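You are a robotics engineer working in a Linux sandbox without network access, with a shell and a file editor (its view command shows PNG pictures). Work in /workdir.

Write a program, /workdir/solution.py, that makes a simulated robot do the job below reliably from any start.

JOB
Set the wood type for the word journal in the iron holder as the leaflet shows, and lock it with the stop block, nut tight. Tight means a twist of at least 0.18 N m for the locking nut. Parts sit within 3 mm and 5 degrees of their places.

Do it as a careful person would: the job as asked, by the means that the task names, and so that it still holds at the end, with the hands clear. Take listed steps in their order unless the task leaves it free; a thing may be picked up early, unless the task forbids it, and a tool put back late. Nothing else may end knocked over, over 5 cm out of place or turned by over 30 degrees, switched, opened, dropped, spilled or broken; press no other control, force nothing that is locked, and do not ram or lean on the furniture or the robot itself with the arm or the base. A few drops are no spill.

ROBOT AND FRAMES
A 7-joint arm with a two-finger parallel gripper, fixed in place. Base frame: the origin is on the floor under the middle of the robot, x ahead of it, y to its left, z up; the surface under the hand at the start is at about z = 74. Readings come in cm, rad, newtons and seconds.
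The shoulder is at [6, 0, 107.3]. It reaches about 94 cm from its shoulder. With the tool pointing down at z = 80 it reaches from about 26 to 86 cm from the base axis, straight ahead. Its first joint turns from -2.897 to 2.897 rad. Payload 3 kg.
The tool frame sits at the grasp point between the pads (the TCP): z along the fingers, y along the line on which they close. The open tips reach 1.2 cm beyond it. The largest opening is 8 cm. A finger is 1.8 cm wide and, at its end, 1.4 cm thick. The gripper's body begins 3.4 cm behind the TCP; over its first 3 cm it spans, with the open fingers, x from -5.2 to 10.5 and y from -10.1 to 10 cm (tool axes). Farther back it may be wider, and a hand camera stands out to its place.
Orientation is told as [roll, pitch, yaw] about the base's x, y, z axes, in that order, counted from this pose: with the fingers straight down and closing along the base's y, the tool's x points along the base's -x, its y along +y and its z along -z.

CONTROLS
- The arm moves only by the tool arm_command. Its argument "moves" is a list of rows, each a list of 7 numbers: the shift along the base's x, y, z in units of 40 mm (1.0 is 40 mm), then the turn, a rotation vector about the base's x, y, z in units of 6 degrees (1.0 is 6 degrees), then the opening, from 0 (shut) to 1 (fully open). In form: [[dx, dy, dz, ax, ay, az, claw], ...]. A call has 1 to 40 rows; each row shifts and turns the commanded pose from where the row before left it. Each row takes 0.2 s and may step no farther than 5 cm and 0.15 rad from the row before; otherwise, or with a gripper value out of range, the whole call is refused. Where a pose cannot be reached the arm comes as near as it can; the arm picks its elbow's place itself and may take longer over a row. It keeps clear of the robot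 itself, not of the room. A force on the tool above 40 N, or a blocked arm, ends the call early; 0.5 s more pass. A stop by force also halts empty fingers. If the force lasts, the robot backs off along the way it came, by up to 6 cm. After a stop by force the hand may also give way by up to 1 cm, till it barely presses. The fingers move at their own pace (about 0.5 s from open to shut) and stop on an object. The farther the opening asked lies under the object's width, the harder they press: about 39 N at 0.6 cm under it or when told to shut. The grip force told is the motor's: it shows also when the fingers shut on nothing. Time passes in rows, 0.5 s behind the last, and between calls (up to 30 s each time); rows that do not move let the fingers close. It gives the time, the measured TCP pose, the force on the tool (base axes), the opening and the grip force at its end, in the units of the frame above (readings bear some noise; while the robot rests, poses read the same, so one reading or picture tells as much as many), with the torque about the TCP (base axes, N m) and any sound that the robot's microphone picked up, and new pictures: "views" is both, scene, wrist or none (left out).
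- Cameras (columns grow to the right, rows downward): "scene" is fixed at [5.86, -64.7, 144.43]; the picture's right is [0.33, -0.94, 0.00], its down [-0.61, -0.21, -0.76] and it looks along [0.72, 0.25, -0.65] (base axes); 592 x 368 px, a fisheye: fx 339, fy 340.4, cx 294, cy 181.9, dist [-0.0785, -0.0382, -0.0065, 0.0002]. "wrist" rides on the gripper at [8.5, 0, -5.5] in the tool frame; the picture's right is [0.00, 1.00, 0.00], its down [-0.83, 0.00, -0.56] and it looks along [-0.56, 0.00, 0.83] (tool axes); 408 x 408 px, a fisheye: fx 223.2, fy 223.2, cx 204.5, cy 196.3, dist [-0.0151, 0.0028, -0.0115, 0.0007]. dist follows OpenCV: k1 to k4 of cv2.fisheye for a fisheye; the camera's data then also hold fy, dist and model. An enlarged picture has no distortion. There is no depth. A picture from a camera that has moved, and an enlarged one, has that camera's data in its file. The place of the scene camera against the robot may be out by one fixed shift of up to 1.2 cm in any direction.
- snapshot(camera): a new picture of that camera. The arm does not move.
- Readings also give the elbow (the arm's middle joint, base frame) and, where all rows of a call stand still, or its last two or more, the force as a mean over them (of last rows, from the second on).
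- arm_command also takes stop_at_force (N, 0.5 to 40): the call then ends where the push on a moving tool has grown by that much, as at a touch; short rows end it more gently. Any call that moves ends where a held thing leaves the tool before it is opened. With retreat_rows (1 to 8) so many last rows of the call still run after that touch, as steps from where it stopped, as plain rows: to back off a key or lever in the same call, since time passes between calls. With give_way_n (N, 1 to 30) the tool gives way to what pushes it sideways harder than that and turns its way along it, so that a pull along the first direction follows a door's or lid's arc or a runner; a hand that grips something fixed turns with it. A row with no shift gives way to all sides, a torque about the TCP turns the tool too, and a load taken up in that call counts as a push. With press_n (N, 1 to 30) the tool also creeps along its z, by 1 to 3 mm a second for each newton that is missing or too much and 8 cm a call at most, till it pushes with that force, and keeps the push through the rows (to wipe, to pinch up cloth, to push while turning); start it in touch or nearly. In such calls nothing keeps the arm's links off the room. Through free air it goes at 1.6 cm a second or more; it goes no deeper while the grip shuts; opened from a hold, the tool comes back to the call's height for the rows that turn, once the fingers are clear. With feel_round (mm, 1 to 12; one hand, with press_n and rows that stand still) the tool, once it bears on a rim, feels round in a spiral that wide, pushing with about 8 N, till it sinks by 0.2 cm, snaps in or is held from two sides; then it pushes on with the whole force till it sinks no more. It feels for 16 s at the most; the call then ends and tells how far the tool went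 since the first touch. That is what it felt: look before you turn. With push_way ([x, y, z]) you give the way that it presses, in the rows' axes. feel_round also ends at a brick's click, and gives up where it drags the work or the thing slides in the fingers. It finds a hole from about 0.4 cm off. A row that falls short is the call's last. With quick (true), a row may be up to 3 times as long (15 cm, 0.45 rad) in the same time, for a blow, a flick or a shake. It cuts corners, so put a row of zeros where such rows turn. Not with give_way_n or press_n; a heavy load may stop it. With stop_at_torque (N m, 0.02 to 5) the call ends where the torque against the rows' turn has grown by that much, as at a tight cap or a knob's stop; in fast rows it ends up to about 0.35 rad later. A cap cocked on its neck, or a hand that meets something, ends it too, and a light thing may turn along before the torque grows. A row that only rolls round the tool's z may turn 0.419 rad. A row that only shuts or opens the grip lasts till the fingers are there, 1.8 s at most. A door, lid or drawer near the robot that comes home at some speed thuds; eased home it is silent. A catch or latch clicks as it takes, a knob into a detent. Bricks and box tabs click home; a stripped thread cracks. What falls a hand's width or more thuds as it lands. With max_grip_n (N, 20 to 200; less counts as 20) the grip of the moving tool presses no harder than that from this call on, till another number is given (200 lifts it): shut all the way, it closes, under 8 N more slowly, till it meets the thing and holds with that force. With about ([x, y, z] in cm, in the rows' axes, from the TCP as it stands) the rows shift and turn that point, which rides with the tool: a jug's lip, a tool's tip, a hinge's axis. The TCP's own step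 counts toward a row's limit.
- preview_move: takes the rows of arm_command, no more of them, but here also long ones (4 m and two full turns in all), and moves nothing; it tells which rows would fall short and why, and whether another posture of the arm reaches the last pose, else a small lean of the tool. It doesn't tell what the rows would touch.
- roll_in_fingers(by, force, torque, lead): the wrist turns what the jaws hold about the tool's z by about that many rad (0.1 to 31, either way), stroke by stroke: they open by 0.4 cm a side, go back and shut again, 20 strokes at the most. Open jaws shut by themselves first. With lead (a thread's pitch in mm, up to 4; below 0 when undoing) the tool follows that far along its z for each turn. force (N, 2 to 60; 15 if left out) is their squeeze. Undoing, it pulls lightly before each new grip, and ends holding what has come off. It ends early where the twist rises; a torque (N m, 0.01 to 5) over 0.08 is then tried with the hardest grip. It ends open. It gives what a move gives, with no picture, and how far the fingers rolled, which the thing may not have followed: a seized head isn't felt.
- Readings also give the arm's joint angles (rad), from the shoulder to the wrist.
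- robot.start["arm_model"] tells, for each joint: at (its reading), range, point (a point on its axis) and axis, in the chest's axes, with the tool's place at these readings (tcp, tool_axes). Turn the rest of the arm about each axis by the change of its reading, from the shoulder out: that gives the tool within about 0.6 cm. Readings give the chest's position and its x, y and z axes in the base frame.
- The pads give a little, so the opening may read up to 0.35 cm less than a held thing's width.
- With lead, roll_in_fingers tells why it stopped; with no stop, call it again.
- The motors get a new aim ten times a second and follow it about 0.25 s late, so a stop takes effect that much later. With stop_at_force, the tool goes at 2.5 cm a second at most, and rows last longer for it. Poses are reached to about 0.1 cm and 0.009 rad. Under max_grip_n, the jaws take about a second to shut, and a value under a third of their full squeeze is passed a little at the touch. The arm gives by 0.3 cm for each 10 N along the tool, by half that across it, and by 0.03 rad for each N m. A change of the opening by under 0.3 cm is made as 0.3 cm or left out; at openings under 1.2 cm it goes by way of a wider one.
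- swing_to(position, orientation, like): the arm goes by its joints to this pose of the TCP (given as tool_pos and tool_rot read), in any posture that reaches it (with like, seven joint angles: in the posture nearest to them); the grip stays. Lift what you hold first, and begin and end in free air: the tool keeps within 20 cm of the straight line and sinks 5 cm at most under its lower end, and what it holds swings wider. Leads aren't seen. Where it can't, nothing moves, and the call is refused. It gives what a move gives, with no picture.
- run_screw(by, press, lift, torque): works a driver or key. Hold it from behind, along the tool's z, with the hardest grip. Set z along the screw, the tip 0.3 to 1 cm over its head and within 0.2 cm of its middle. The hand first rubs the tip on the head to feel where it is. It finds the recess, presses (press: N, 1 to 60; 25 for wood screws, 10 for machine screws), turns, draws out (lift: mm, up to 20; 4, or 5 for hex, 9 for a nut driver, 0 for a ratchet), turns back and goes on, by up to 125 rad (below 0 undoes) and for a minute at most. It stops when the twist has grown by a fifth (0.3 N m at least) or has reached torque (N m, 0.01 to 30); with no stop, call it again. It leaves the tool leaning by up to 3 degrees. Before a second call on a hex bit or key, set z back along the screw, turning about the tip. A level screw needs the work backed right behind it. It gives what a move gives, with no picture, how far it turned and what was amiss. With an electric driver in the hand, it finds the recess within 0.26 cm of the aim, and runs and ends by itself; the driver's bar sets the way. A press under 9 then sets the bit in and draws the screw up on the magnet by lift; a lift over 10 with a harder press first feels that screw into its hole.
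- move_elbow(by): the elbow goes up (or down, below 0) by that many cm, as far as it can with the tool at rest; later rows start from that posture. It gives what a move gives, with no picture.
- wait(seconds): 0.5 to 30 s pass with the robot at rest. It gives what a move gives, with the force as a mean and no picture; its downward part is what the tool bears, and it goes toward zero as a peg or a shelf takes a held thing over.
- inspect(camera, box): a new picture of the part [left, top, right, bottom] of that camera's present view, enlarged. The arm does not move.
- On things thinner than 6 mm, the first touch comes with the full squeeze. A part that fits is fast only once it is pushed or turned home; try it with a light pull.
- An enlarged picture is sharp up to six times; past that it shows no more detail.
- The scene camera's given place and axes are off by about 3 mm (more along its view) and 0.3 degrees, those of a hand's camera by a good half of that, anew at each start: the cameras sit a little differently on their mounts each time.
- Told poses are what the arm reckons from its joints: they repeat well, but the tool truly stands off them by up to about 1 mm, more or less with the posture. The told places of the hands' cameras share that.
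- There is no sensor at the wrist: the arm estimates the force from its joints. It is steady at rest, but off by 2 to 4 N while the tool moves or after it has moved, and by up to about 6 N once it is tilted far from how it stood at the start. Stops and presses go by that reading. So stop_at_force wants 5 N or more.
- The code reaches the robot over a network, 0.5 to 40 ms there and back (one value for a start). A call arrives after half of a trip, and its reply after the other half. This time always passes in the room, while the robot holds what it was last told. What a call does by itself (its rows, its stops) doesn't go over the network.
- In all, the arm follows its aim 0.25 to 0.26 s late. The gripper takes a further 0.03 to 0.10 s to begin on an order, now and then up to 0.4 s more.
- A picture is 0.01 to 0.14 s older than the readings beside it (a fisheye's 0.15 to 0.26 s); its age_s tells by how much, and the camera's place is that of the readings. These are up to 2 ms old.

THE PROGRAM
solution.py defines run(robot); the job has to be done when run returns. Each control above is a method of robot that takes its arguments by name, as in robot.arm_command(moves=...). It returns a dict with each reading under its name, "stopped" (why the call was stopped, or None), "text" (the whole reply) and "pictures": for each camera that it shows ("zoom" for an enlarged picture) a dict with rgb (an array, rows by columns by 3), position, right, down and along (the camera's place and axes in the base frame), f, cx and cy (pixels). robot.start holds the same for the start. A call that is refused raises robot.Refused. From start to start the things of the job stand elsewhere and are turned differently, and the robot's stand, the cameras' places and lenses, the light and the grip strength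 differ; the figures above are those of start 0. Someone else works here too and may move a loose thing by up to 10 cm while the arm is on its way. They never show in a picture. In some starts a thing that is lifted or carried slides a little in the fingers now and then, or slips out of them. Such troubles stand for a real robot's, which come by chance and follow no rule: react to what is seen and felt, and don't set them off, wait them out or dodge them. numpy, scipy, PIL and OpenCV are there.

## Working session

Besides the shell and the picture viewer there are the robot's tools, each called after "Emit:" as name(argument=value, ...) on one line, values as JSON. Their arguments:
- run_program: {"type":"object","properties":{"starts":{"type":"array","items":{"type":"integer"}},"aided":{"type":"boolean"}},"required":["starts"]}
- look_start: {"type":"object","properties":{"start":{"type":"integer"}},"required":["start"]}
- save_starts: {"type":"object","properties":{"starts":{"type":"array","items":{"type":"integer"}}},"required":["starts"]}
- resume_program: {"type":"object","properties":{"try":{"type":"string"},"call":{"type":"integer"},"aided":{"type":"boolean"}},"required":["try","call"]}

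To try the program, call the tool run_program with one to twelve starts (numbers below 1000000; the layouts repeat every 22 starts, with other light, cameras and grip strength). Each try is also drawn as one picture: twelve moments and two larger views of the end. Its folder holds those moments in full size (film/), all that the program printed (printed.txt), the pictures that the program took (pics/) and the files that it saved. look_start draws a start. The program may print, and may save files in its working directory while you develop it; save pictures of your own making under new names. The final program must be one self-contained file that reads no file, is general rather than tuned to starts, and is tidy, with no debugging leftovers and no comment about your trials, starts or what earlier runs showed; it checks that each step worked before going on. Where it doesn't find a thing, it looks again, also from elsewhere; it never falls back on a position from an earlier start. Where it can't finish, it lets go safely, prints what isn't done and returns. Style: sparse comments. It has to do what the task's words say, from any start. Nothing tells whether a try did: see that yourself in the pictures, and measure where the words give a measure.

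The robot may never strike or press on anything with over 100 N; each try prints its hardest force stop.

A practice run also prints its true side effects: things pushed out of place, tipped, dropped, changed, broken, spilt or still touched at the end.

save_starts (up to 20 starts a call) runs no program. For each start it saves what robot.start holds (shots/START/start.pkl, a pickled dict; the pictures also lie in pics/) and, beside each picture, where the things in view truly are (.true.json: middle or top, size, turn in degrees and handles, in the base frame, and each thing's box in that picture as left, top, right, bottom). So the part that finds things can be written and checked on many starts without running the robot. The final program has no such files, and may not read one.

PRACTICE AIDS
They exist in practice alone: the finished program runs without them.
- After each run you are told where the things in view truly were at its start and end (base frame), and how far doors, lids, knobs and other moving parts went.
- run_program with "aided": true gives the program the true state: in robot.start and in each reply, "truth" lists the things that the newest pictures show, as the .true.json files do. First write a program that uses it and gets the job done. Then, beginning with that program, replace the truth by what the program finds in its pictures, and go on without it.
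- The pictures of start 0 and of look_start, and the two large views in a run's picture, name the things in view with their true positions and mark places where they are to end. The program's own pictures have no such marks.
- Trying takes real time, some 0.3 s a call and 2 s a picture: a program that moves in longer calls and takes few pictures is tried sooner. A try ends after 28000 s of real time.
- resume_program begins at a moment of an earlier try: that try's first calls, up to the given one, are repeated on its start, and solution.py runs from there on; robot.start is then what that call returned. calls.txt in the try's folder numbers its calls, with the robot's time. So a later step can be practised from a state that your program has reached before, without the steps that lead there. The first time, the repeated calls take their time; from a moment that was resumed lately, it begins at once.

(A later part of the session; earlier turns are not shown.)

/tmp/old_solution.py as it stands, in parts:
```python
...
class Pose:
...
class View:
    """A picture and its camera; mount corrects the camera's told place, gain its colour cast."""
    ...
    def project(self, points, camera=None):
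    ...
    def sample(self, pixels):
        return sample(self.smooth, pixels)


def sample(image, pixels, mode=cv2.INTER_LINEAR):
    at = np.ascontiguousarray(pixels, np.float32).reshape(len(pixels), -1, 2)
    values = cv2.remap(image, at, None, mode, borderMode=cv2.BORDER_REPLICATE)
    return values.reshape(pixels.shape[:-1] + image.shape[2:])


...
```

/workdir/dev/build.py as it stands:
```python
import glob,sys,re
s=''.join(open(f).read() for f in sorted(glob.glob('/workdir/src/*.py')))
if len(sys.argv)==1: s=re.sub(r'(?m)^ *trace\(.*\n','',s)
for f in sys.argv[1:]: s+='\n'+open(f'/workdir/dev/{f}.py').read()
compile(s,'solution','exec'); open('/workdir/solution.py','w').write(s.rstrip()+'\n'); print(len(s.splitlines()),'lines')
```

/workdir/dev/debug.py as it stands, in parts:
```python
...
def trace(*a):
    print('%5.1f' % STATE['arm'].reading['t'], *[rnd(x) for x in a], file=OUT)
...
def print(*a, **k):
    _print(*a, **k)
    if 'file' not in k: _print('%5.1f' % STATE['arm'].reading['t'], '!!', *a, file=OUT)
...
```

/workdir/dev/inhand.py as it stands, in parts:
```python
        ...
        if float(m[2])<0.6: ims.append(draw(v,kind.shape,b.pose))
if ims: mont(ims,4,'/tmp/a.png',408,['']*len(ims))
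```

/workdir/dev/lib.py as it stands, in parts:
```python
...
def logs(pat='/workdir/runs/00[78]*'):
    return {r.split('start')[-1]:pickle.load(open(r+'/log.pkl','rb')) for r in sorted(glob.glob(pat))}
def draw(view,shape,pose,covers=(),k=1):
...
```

Emit:
run_program(starts=[100,122,144,136,140,135,130,141])

```text
start 100: the program ran to its end; ended at 750 s after 470 calls; force stops 0; side effects: none; picture: runs/029_start100/film.png
truly, at the start (base frame, cm): letter j block middle [60.6, -10.0, 75.2], turned 148.0 degrees; letter o block middle [66.0, 62.3, 75.8], turned 58.0 degrees; letter u block middle [75.9, -2.7, 76.1], turned 15.0 degrees; letter r block middle [73.1, 55.0, 76.1], turned -146.0 degrees; letter n block middle [70.7, 18.4, 76.1], turned 136.0 degrees; letter a block middle [63.0, 56.0, 76.1], turned 64.0 degrees; letter l block middle [72.8, 37.9, 76.1], turned -4.0 degrees; flower block middle [47.6, -2.6, 75.2], turned -155.0 degrees; stop block middle [70.1, 28.8, 75.9], turned -76.0 degrees; locking nut middle [71.2, 9.3, 75.6], turned -153.0 degrees; brown muslin middle [56.0, -23.3, 76.6], its own corners [[53.9, -23.8, 74.1], [57.5, -31.0, 74.8], [53.3, -17.4, 79.4], [59.1, -11.4, 74.1]], 13% lying open
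truly, at the end (base frame, cm): letter j block middle [62.5, 18.2, 77.3], turned -90.0 degrees; letter o block middle [62.5, 20.1, 77.3], turned -90.0 degrees; letter u block middle [62.4, 22.5, 77.3], turned -90.0 degrees; letter r block middle [62.4, 24.8, 77.3], turned -90.0 degrees; letter n block middle [62.4, 27.2, 77.3], turned -90.0 degrees; letter a block middle [62.5, 29.8, 77.3], turned -90.0 degrees; letter l block middle [62.4, 32.1, 77.3], turned -90.0 degrees; flower block middle [62.5, 34.5, 77.3], turned -90.0 degrees; stop block middle [62.5, 37.8, 77.1], turned -90.0 degrees; locking nut middle [62.5, 37.8, 78.8], turned -155.0 degrees; iron type holder middle [62.5, 28.5, 77.0], turned -90.0 degrees; letter t block middle [63.5, 48.5, 76.1], turned -90.0 degrees; blue project board middle [64.5, 28.5, 74.4], turned -90.0 degrees; type leaflet middle [90.4, 29.0, 87.3], turned -89.0 degrees
While setting the N block: stopped in row 6: the held thing left the tool; the commanded pose is now the measured one.
While setting the A block: stopped in row 8: the held thing left the tool; the commanded pose is now the measured one.
While setting the stop block: stopped in row 6: the held thing left the tool; the commanded pose is now the measured one.
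The type is set and locked.

start 122: the program ran to its end; ended at 889 s after 529 calls; force stops 0; side effects: none; picture: runs/029_start122/film.png
truly, at the start (base frame, cm): letter j block middle [60.6, -10.0, 75.2], turned 148.0 degrees; letter o block middle [66.0, 62.3, 75.8], turned 58.0 degrees; letter u block middle [75.9, -2.7, 76.1], turned 15.0 degrees; letter r block middle [73.1, 55.0, 76.1], turned -146.0 degrees; letter n block middle [70.7, 18.4, 76.1], turned 136.0 degrees; letter a block middle [63.0, 56.0, 76.1], turned 64.0 degrees; letter l block middle [72.8, 37.9, 76.1], turned -4.0 degrees; flower block middle [47.6, -2.6, 75.2], turned -155.0 degrees; stop block middle [70.1, 28.8, 75.9], turned -76.0 degrees; locking nut middle [71.2, 9.3, 75.6], turned -153.0 degrees; brown muslin middle [56.0, -23.3, 76.6], its own corners [[53.9, -23.8, 74.1], [57.5, -31.0, 74.8], [53.3, -17.5, 79.4], [59.1, -11.4, 74.1]], 13% lying open; letter e block middle [63.5, 8.5, 76.1], turned -90.0 degrees
truly, at the end (base frame, cm): letter j block middle [62.5, 18.1, 77.3], turned -90.0 degrees; letter o block middle [62.5, 20.0, 77.3], turned -90.0 degrees; letter u block middle [62.5, 22.5, 77.3], turned -90.0 degrees; letter r block middle [62.5, 24.8, 77.3], turned -90.0 degrees; letter n block middle [62.5, 27.2, 77.3], turned -90.0 degrees; letter a block middle [62.5, 29.8, 77.3], turned -90.0 degrees; letter l block middle [62.5, 32.1, 77.3], turned -90.0 degrees; flower block middle [62.5, 34.4, 77.3], turned -90.0 degrees; stop block middle [62.5, 37.7, 77.1], turned -90.0 degrees; locking nut middle [62.5, 37.8, 78.8], turned -159.0 degrees; iron type holder middle [62.5, 28.4, 77.0], turned -90.0 degrees; letter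 t block middle [63.5, 48.5, 76.1], turned -90.0 degrees; blue project board middle [64.5, 28.5, 74.4], turned -90.0 degrees; type leaflet middle [90.4, 28.9, 87.3], turned -89.0 degrees; letter e block middle [63.5, 8.5, 76.1], turned -90.0 degrees
While setting the R block: stopped in row 12: the held thing left the tool; the commanded pose is now the measured one.
While setting the N block: the fingers did not get it.
While setting the N block: stopped in row 12: the held thing left the tool; the commanded pose is now the measured one.
The type is set and locked.

start 144: the program ran to its end; ended at 730 s after 393 calls; force stops 0; side effects: none; picture: runs/029_start144/film.png
truly, at the start (base frame, cm): letter j block middle [60.6, -10.0, 75.2], turned 148.0 degrees; letter o block middle [66.0, 62.3, 75.8], turned 58.0 degrees; letter u block middle [75.9, -2.7, 76.1], turned 15.0 degrees; letter r block middle [73.1, 55.0, 76.1], turned -146.0 degrees; letter n block middle [70.7, 18.4, 76.1], turned 136.0 degrees; letter a block middle [63.0, 56.0, 76.1], turned 64.0 degrees; letter l block middle [72.8, 37.9, 76.1], turned -4.0 degrees; flower block middle [47.6, -2.6, 75.2], turned -155.0 degrees; stop block middle [70.1, 28.8, 75.9], turned -76.0 degrees; locking nut middle [71.2, 9.3, 75.6], turned -153.0 degrees; brown muslin middle [56.0, -23.3, 76.6], its own corners [[53.9, -23.8, 74.1], [57.5, -31.0, 74.8], [53.3, -17.4, 79.4], [59.1, -11.4, 74.1]], 13% lying open; letter e block middle [63.5, 8.5, 76.1], turned -90.0 degrees
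truly, at the end (base frame, cm): letter j block middle [62.5, 18.2, 77.3], turned -90.0 degrees; letter o block middle [62.5, 20.1, 77.3], turned -90.0 degrees; letter u block middle [62.5, 22.5, 77.3], turned -90.0 degrees; letter r block middle [62.5, 24.9, 77.3], turned -90.0 degrees; letter n block middle [62.5, 27.2, 77.3], turned -90.0 degrees; letter a block middle [62.5, 29.8, 77.3], turned -90.0 degrees; letter l block middle [62.5, 32.1, 77.3], turned -90.0 degrees; flower block middle [62.4, 34.5, 77.3], turned -90.0 degrees; stop block middle [62.5, 37.9, 77.1], turned -90.0 degrees; locking nut middle [62.5, 37.8, 78.8], turned -148.0 degrees; iron type holder middle [62.5, 28.5, 77.0], turned -90.0 degrees; letter t block middle [63.5, 48.5, 76.1], turned -90.0 degrees; blue project board middle [64.5, 28.5, 74.4], turned -90.0 degrees; type leaflet middle [90.4, 29.0, 87.3], turned -89.0 degrees; letter e block middle [63.5, 8.5, 76.1], turned -90.0 degrees
The type is set and locked.

start 136: the program ran to its end; ended at 751 s after 448 calls; force stops 0; side effects: none; picture: runs/029_start136/film.png
truly, at the start (base frame, cm): letter j block middle [80.7, -0.8, 75.2], turned -94.0 degrees; letter o block middle [57.5, 61.1, 76.1], turned 54.0 degrees; letter u block middle [65.8, -9.5, 75.2], turned -18.0 degrees; letter r block middle [71.9, 60.1, 76.1], turned -103.0 degrees; letter n block middle [74.8, 10.5, 76.1], turned -173.0 degrees; letter a block middle [54.9, 55.4, 76.1], turned -166.0 degrees; letter l block middle [79.5, 26.9, 75.2], turned -175.0 degrees; flower block middle [56.9, -3.4, 76.1], turned -148.0 degrees; stop block middle [70.2, 39.5, 75.9], turned 98.0 degrees; locking nut middle [75.8, 21.8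, 75.6], turned -90.0 degrees; iron type holder middle [62.5, 28.5, 77.0], turned -90.0 degrees; letter e block middle [63.5, 8.5, 76.1], turned -90.0 degrees; blue project board middle [64.5, 28.5, 74.4], turned -90.0 degrees
truly, at the end (base frame, cm): letter j block middle [62.5, 18.1, 77.3], turned -90.0 degrees; letter o block middle [62.5, 20.0, 77.3], turned 90.0 degrees; letter u block middle [62.5, 22.5, 77.3], turned -90.0 degrees; letter r block middle [62.5, 24.8, 77.3], turned -90.0 degrees; letter n block middle [62.5, 27.2, 77.3], turned -90.0 degrees; letter a block middle [62.5, 29.8, 77.3], turned -90.0 degrees; letter l block middle [62.5, 32.1, 77.3], turned -90.0 degrees; flower block middle [62.5, 34.4, 77.3], turned -90.0 degrees; stop block middle [62.5, 37.7, 77.1], turned 90.0 degrees; locking nut middle [62.5, 37.8, 78.8], turned -47.0 degrees; iron type holder middle [62.5, 28.4, 77.0], turned -90.0 degrees; letter t block middle [63.5, 48.5, 76.1], turned -90.0 degrees; blue project board middle [64.5, 28.5, 74.4], turned -90.0 degrees; type leaflet middle [91.5, 28.5, 87.3], turned -90.0 degrees; letter e block middle [63.5, 8.5, 76.1], turned -90.0 degrees
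While setting the R block: stopped in row 18: the held thing left the tool; the commanded pose is now the measured one.
While setting the flower block: stopped in row 3: the held thing left the tool; the commanded pose is now the measured one.
The type is set and locked.

start 140: the program ran to its end; ended at 701 s after 431 calls; force stops 0; side effects: none; picture: runs/029_start140/film.png
truly, at the start (base frame, cm): letter j block middle [80.0, 2.3, 75.2], turned -111.0 degrees; letter o block middle [60.3, 66.3, 75.2], turned -19.0 degrees; letter u block middle [65.5, -8.4, 75.2], turned -81.0 degrees; letter r block middle [71.0, 60.2, 76.1], turned 47.0 degrees; letter n block middle [78.5, 11.2, 75.2], turned 155.0 degrees; letter a block middle [62.7, 53.2, 76.1], turned -42.0 degrees; letter l block middle [74.6, 33.9, 76.1], turned -1.0 degrees; flower block middle [56.9, -1.9, 76.1], turned -124.0 degrees; stop block middle [69.5, 40.1, 75.9], turned -126.0 degrees; locking nut middle [72.1, 17.9, 75.6], turned 13.0 degrees; letter t block middle [63.5, 48.5, 76.1], turned -90.0 degrees; iron type holder middle [62.5, 28.5, 77.0], turned -90.0 degrees
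truly, at the end (base frame, cm): letter j block middle [62.5, 18.1, 77.3], turned -90.0 degrees; letter o block middle [62.5, 20.1, 77.3], turned -90.0 degrees; letter u block middle [62.5, 22.5, 77.3], turned -90.0 degrees; letter r block middle [62.5, 24.8, 77.3], turned -90.0 degrees; letter n block middle [62.5, 27.2, 77.3], turned -90.0 degrees; letter a block middle [62.5, 29.8, 77.3], turned -90.0 degrees; letter l block middle [62.5, 32.1, 77.3], turned -90.0 degrees; flower block middle [62.5, 34.4, 77.3], turned -90.0 degrees; stop block middle [62.5, 37.8, 77.1], turned -90.0 degrees; locking nut middle [62.5, 37.8, 78.8], turned -4.0 degrees; iron type holder middle [62.5, 28.5, 77.0], turned -90.0 degrees; letter t block middle [63.5, 48.5, 76.1], turned -90.0 degrees; blue project board middle [64.5, 28.5, 74.4], turned -90.0 degrees; type leaflet middle [91.5, 28.5, 87.3], turned -90.0 degrees; letter e block middle [63.5, 8.5, 76.1], turned -90.0 degrees
While setting the J block: stopped in row 8: the held thing left the tool; the commanded pose is now the measured one.
While setting the O block: stopped in row 9: the held thing left the tool; the commanded pose is now the measured one.
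While setting the R block: stopped in row 9: the held thing left the tool; the commanded pose is now the measured one.
The type is set and locked.

start 135: the program ran to its end; ended at 665 s after 403 calls; force stops 0; side effects: none; picture: runs/029_start135/film.png
truly, at the start (base frame, cm): letter j block middle [68.2, 43.6, 76.1], turned -72.0 degrees; letter o block middle [17.4, 69.7, 76.1], turned -121.0 degrees; letter u block middle [70.3, 26.5, 75.2], turned -52.0 degrees; letter r block middle [24.8, 82.2, 76.1], turned -51.0 degrees; letter n block middle [67.5, 50.3, 75.2], turned -122.0 degrees; letter a block middle [22.1, 62.9, 76.1], turned -60.0 degrees; letter l block middle [37.3, 69.1, 76.1], turned -93.0 degrees; flower block middle [60.1, 24.1, 75.8], turned 70.0 degrees; stop block middle [41.8, 76.0, 75.0], turned -48.0 degrees; locking nut middle [49.9, 63.8, 75.6], turned -78.0 degrees; iron type holder middle [41.7, 53.7, 77.0], turned -45.0 degrees; blue project board middle [43.1, 55.2, 74.4], turned -45.0 degrees; letter t block middle [28.3, 68.6, 76.1], turned -45.0 degrees
truly, at the end (base frame, cm): letter j block middle [49.1, 46.4, 77.3], turned -45.0 degrees; letter o block middle [47.7, 47.8, 77.3], turned -45.0 degrees; letter u block middle [46.0, 49.5, 77.3], turned -45.0 degrees; letter r block middle [44.3, 51.1, 77.3], turned -45.0 degrees; letter n block middle [42.6, 52.8, 77.3], turned -45.0 degrees; letter a block middle [40.8, 54.7, 77.3], turned -45.0 degrees; letter l block middle [39.2, 56.3, 77.3], turned -45.0 degrees; flower block middle [37.5, 57.9, 77.3], turned 135.0 degrees; stop block middle [35.2, 60.2, 77.1], turned 135.0 degrees; locking nut middle [35.2, 60.3, 78.8],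 turned -47.0 degrees; iron type holder middle [41.7, 53.7, 77.0], turned -45.0 degrees; letter t block middle [28.3, 68.6, 76.1], turned -45.0 degrees; blue project board middle [43.1, 55.1, 74.4], turned -45.0 degrees; type leaflet middle [62.2, 74.2, 87.3], turned -45.0 degrees; letter e block middle [56.6, 40.3, 76.1], turned -45.0 degrees
While setting the U block: stopped in row 9: the held thing left the tool; the commanded pose is now the measured one.
The type is set and locked.

start 130: the program ran to its end; ended at 727 s after 413 calls; force stops 0; side effects: none; picture: runs/029_start130/film.png
truly, at the start (base frame, cm): letter j block middle [74.7, -19.2, 76.1], turned -151.0 degrees; letter o block middle [68.3, 49.5, 75.2], turned 161.0 degrees; letter u block middle [82.7, -16.4, 75.7], turned -152.0 degrees; letter r block middle [79.1, 48.5, 75.1], turned -118.0 degrees; letter n block middle [80.5, -8.8, 76.1], turned 19.0 degrees; letter a block middle [60.2, 44.5, 76.1], turned -60.0 degrees; letter l block middle [74.3, 13.3, 76.1], turned 46.0 degrees; flower block middle [55.7, -11.5, 75.7], turned -63.0 degrees; stop block middle [79.4, 23.7, 75.9], turned 93.0 degrees; locking nut middle [71.7, 29.0, 75.6], turned 100.0 degrees; iron type holder middle [67.5, 13.5, 77.0], turned -90.0 degrees; blue project board middle [69.5, 13.5, 74.4], turned -90.0 degrees; letter e block middle [68.5, -6.5, 76.1], turned -90.0 degrees; letter t block middle [68.5, 33.5, 76.1], turned -90.0 degrees
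truly, at the end (base frame, cm): letter j block middle [67.5, 3.2, 77.3], turned -90.0 degrees; letter o block middle [67.5, 5.1, 77.3], turned 90.0 degrees; letter u block middle [67.5, 7.5, 77.3], turned -90.0 degrees; letter r block middle [67.5, 9.8, 77.3], turned -90.0 degrees; letter n block middle [67.5, 12.2, 77.3], turned -90.0 degrees; letter a block middle [67.5, 14.8, 77.3], turned -90.0 degrees; letter l block middle [67.5, 17.1, 77.3], turned -90.0 degrees; flower block middle [67.4, 19.5, 77.3], turned -90.0 degrees; stop block middle [67.5, 22.8, 77.1], turned 90.0 degrees; locking nut middle [67.5, 22.8, 78.8], turned 71.0 degrees; iron type holder middle [67.5, 13.5, 77.0], turned -90.0 degrees; letter t block middle [68.5, 33.5, 76.1], turned -90.0 degrees; blue project board middle [69.5, 13.5, 74.4], turned -90.0 degrees; type leaflet middle [95.1, 11.1, 87.3], turned -91.0 degrees; letter e block middle [68.5, -6.5, 76.1], turned -90.0 degrees
While setting the L block: the fingers did not get it.
The type is set and locked.

start 141: the program ran to its end; ended at 602 s after 329 calls; force stops 0; side effects: none; picture: runs/029_start141/film.png
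truly, at the start (base frame, cm): letter j block middle [67.9, -34.6, 76.1], turned -173.0 degrees; letter o block middle [60.2, 25.5, 76.1], turned 47.0 degrees; letter u block middle [62.4, -46.2, 75.2], turned 21.0 degrees; letter r block middle [72.5, 27.2, 75.9], turned 23.0 degrees; letter n block middle [74.6, -28.0, 76.1], turned 151.0 degrees; letter a block middle [65.6, 30.5, 75.2], turned 83.0 degrees; letter l block middle [69.4, 4.5, 76.1], turned 125.0 degrees; flower block middle [58.9, -35.4, 76.1], turned -40.0 degrees; stop block middle [69.9, -8.7, 75.9], turned -48.0 degrees; locking nut middle [77.4, -4.0, 75.1], turned 152.0 degrees; iron type holder middle [62.5, -6.5, 77.0], turned -90.0 degrees; blue project board middle [64.5, -6.5, 74.4], turned -90.0 degrees; letter e block middle [63.5, -26.5, 76.1], turned -90.0 degrees; letter t block middle [63.5, 13.5, 76.1], turned -90.0 degrees
truly, at the end (base frame, cm): letter j block middle [62.5, -16.8, 77.3], turned -90.0 degrees; letter o block middle [62.5, -14.9, 77.3], turned 90.0 degrees; letter u block middle [62.4, -12.5, 77.3], turned -90.0 degrees; letter r block middle [62.4, -10.2, 77.3], turned -90.0 degrees; letter n block middle [62.5, -7.8, 77.3], turned -90.0 degrees; letter a block middle [62.4, -5.2, 77.3], turned -90.0 degrees; letter l block middle [62.4, -2.9, 77.3], turned -90.0 degrees; flower block middle [62.4, -0.5, 77.3], turned 90.0 degrees; stop block middle [62.4, 2.9, 77.1], turned -90.0 degrees; locking nut middle [62.4, 2.8, 78.8], turned -141.0 degrees; iron type holder middle [62.5, -6.5, 77.0], turned -90.0 degrees; letter t block middle [63.5, 13.5, 76.1], turned -90.0 degrees; blue project board middle [64.5, -6.5, 74.4], turned -90.0 degrees; type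 leaflet middle [90.5, -8.7, 87.3], turned -92.0 degrees; letter e block middle [63.5, -26.5, 76.1], turned -90.0 degrees
The type is set and locked.
```

```bash
cd /workdir; python3 - <<'E'
import glob,re,numpy as np,collections
S=collections.defaultdict(list)
for d in sorted(glob.glob('runs/02[789]_*')):
    for l in open(d+'/trace.txt'):
        w=l.split()
        if len(w)<3: continue
        tag=d[5:]+'@'+w[0]
        if w[1]=='hover': S['hover'].append((float(w[2]),tag))
        if w[1]=='in': S['inhand'].append((float(w[3]),tag))
        if w[1]=='holder' and d>'runs/029': S['holder'].append((float(w[2]),tag))
        if w[1]=='seated': S['seated'].append((float(w[3]),tag+w[2]))
        if w[1]=='examined': S['examined'].append((float(w[3]),tag+w[2]))
        if w[1]=='down': S['-downforce'].append((-np.linalg.norm(eval(w[3])),tag))
        if w[1]=='slid': S['-slidforce'].append((-np.linalg.norm(eval(w[3])),tag))
        if w[1]=='felt': S['felt'].append((eval(w[2])[2],tag))
        if w[1]=='lift' and float(w[2])>78: S['lift'].append((round(float(np.hypot(*eval(w[3])[:2])),1),tag+' r'+w[2]))
        if w[1]=='shift': S['-shiftcost'].append((-float(w[3]),tag+w[2]))
for k,v in S.items(): print(k,len(v),[(round(a,2),b) for a,b in sorted(v)[:(30 if k=='lift' else 6)]],'\n')
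E
```

```text
examined 440 [(0.64, '027_start101@498.8nut'), (0.66, '028_start116@294.9N'), (0.68, '027_start106@186.3R'), (0.7, '029_start136@520.3stop'), (0.72, '028_start116@669.4nut'), (0.73, '027_start103@87.2J')] 

hover 428 [(0.0, '028_start111@63.2'), (0.05, '027_start109@61.8'), (0.08, '028_start120@453.7'), (0.12, '028_start119@58.6'), (0.67, '027_start103@96.2'), (0.81, '028_start119@441.2')] 

inhand 302 [(0.61, '028_start121@325.7'), (0.63, '027_start107@146.1'), (0.63, '028_start117@338.4'), (0.64, '028_start116@110.1'), (0.65, '027_start102@94.9'), (0.65, '029_start130@408.9')] 

-downforce 330 [(np.float64(-5.72), '028_start119@239.3'), (np.float64(-5.41), '027_start102@510.0'), (np.float64(-4.67), '028_start114@596.4'), (np.float64(-4.19), '028_start111@185.4'), (np.float64(-4.09), '029_start144@302.4'), (np.float64(-3.88), '027_start104@300.1')] 

-slidforce 233 [(np.float64(-7.51), '027_start105@151.7'), (np.float64(-7.22), '027_start108@150.2'), (np.float64(-6.71), '028_start112@85.7'), (np.float64(-6.68), '029_start100@168.3'), (np.float64(-6.66), '028_start116@219.0'), (np.float64(-6.41), '027_start110@195.2')] 

seated 732 [(0.34, '028_start116@646.7flower'), (0.37, '028_start116@700.0flower'), (0.41, '027_start109@524.2flower'), (0.41, '028_start116@724.1flower'), (0.44, '028_start119@493.9flower'), (0.47, '028_start116@578.1L')] 

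-shiftcost 102 [(-7.52, '027_start108@256.7R'), (-7.16, '029_start130@201.7R'), (-5.35, '028_start115@165.4U'), (-4.36, '027_start103@87.2J'), (-4.09, '028_start116@294.9N'), (-4.08, '027_start104@116.5O')] 

felt 5 [(-0.35, '028_start114@565.0'), (-0.23, '028_start112@470.1'), (-0.21, '028_start121@443.9'), (-0.17, '028_start119@424.6'), (-0.15, '027_start101@458.9')] 

holder 111 [(0.41, '029_start140@4.7'), (0.42, '029_start100@481.3'), (0.43, '029_start100@4.9'), (0.43, '029_start122@334.6'), (0.43, '029_start130@289.2'), (0.43, '029_start141@3.9')] 

lift 22 [(2.3, '029_start136@413.6 r78.3'), (2.5, '029_start130@146.9 r78.46'), (3.5, '029_start135@277.6 r79.54'), (3.6, '029_start130@110.3 r79.57'), (3.8, '029_start100@360.6 r79.83'), (3.9, '029_start122@508.1 r79.91'), (3.9, '029_start136@129.5 r79.88'), (4.0, '029_start144@321.7 r79.99'), (4.5, '029_start140@182.7 r80.45'), (6.0, '029_start100@126.5 r86.53'), (6.0, '029_start100@219.5 r86.66'), (6.0, '029_start122@126.1 r86.5'), (6.0, '029_start122@218.7 r86.57'), (6.0, '029_start130@215.7 r87.85'), (6.0, '029_start135@216.4 r84.27'), (6.0, '029_start135@423.8 r83.91'), (6.0, '029_start136@221.8 r89.13'), (6.0, '029_start140@143.6 r85.59'), (6.0, '029_start140@271.0 r88.51'), (6.0, '029_start140@290.9 r84.87'), (6.0, '029_start144@126.8 r86.58'), (6.0, '029_start144@217.0 r86.63')] 
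```

```bash
cd /workdir && python3 - <<'E'
import pickle,glob,numpy as np,cv2
ims=[]
for d in sorted(glob.glob('runs/02[78]_*')):
    L=pickle.load(open(d+'/log.pkl','rb'))
    z=L[4]; h=z['holder']
    # rectify onto the leaflet's plane
    import sys; sys.path.insert(0,'.')
    import importlib.util
    if 'M' not in globals():
        spec=importlib.util.spec_from_file_location('M','/tmp/old_solution.py'); M=importlib.util.module_from_spec(spec); spec.loader.exec_module(M)
    l=[x for x in open(d+'/trace.txt') if ' leaflet ' in x][0]; a,b,c=np.array(eval(l.split()[2]))
    H=M.Pose(*z['holder']); v=M.View(z)
    u,w=np.meshgrid(np.linspace(0,1,390),np.linspace(1,0,250))
    P=a+u[...,None]*(b-a)+w[...,None]*(c-(a+b)/2)
    im=M.sample(z['rgb'],v.project(H(P))); cv2.putText(im,d[-3:],(300,18),0,0.6,(255,0,0),2); ims.append(im)
while len(ims)%4: ims.append(ims[0]*0)
cv2.imwrite('/tmp/a.png',np.vstack([np.hstack(ims[i:i+4]) for i in range(0,len(ims),4)])[...,::-1])
E
```

```text
(no output)
```

View /tmp/a.png

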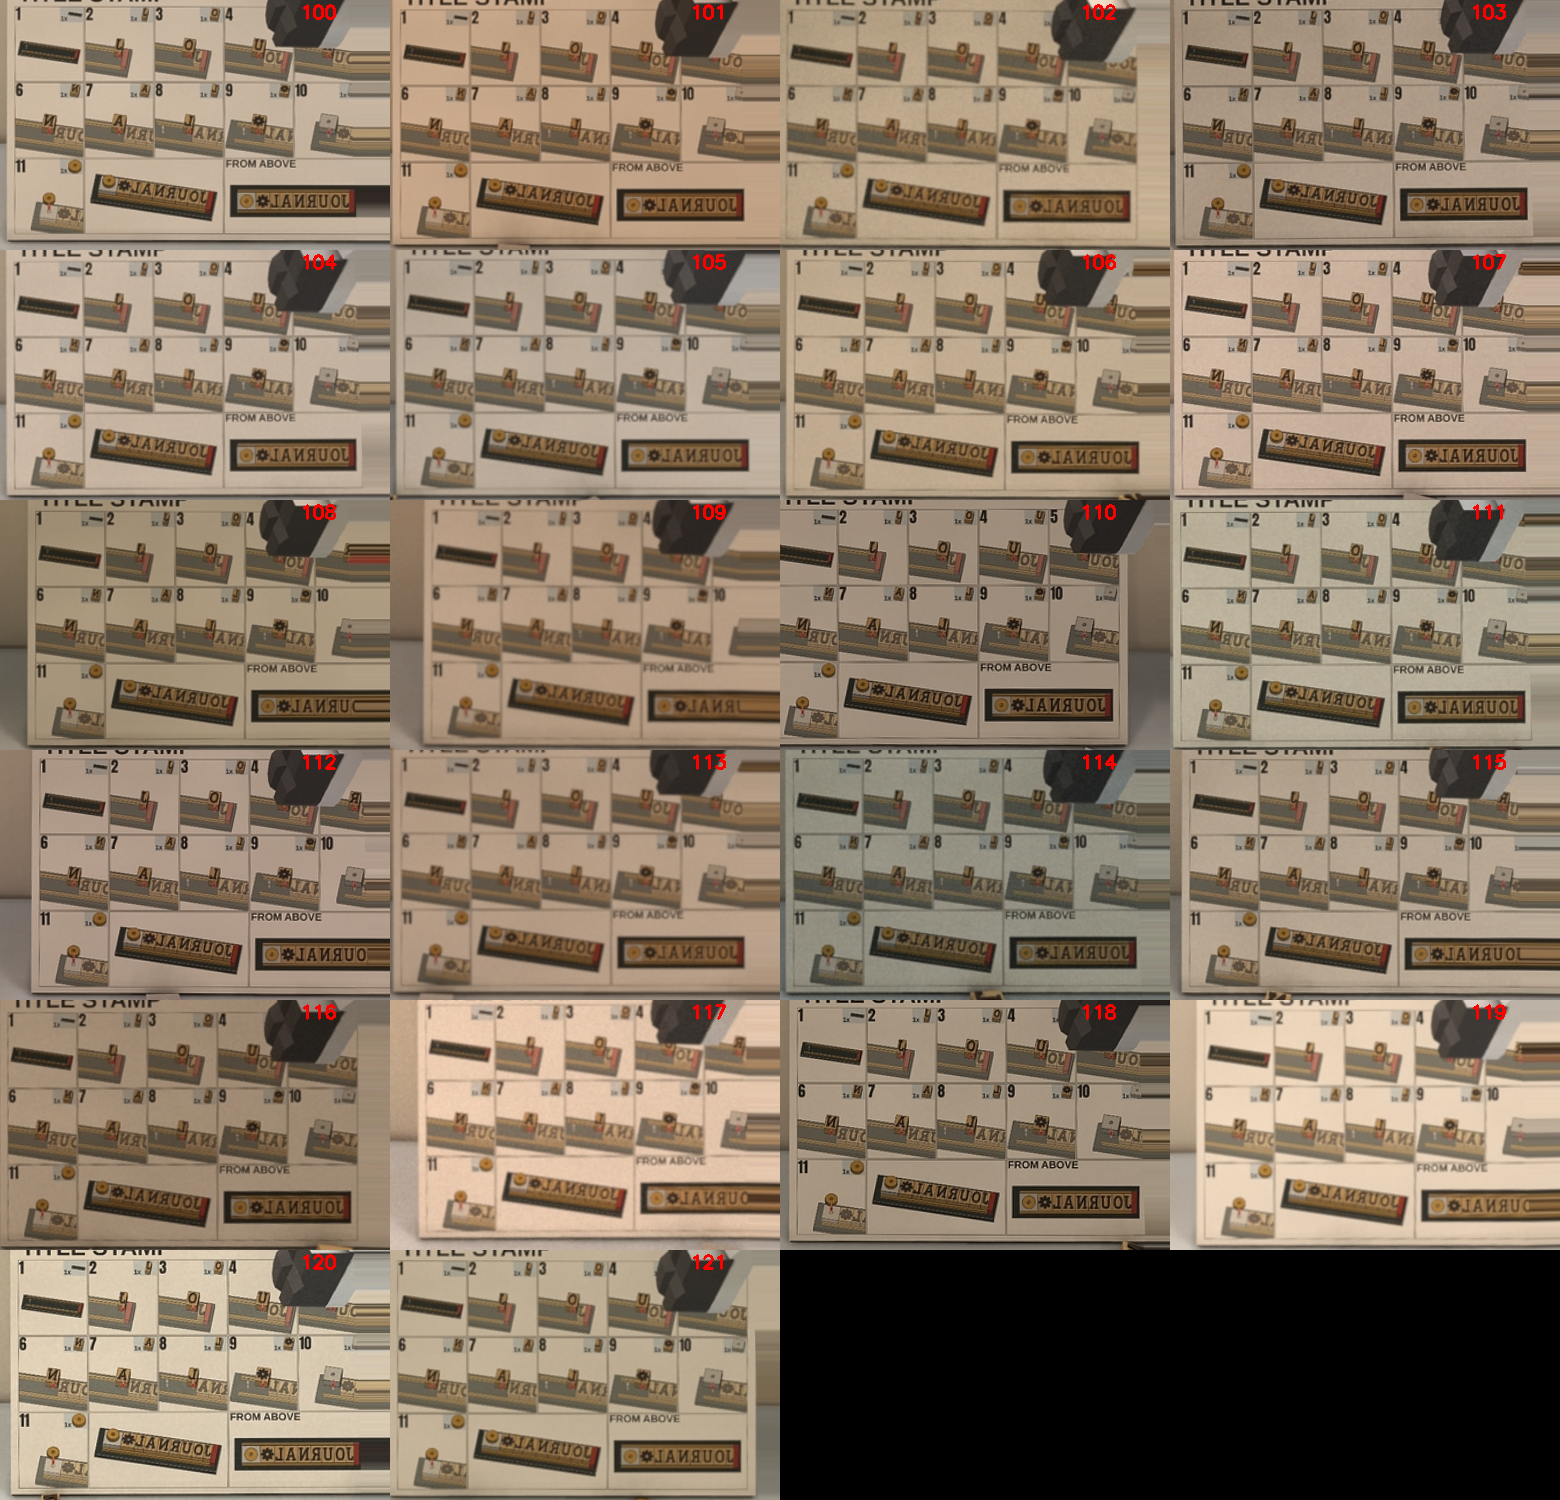

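```bash
cd /workdir && sed -i '1i """Sets the word JOURNAL and the flower in the type holder, and locks them with the stop block and the nut."""' src/10_geometry.py && python3 dev/build.py debug && cp -r src src_bak4
```

```text
1825 lines
```

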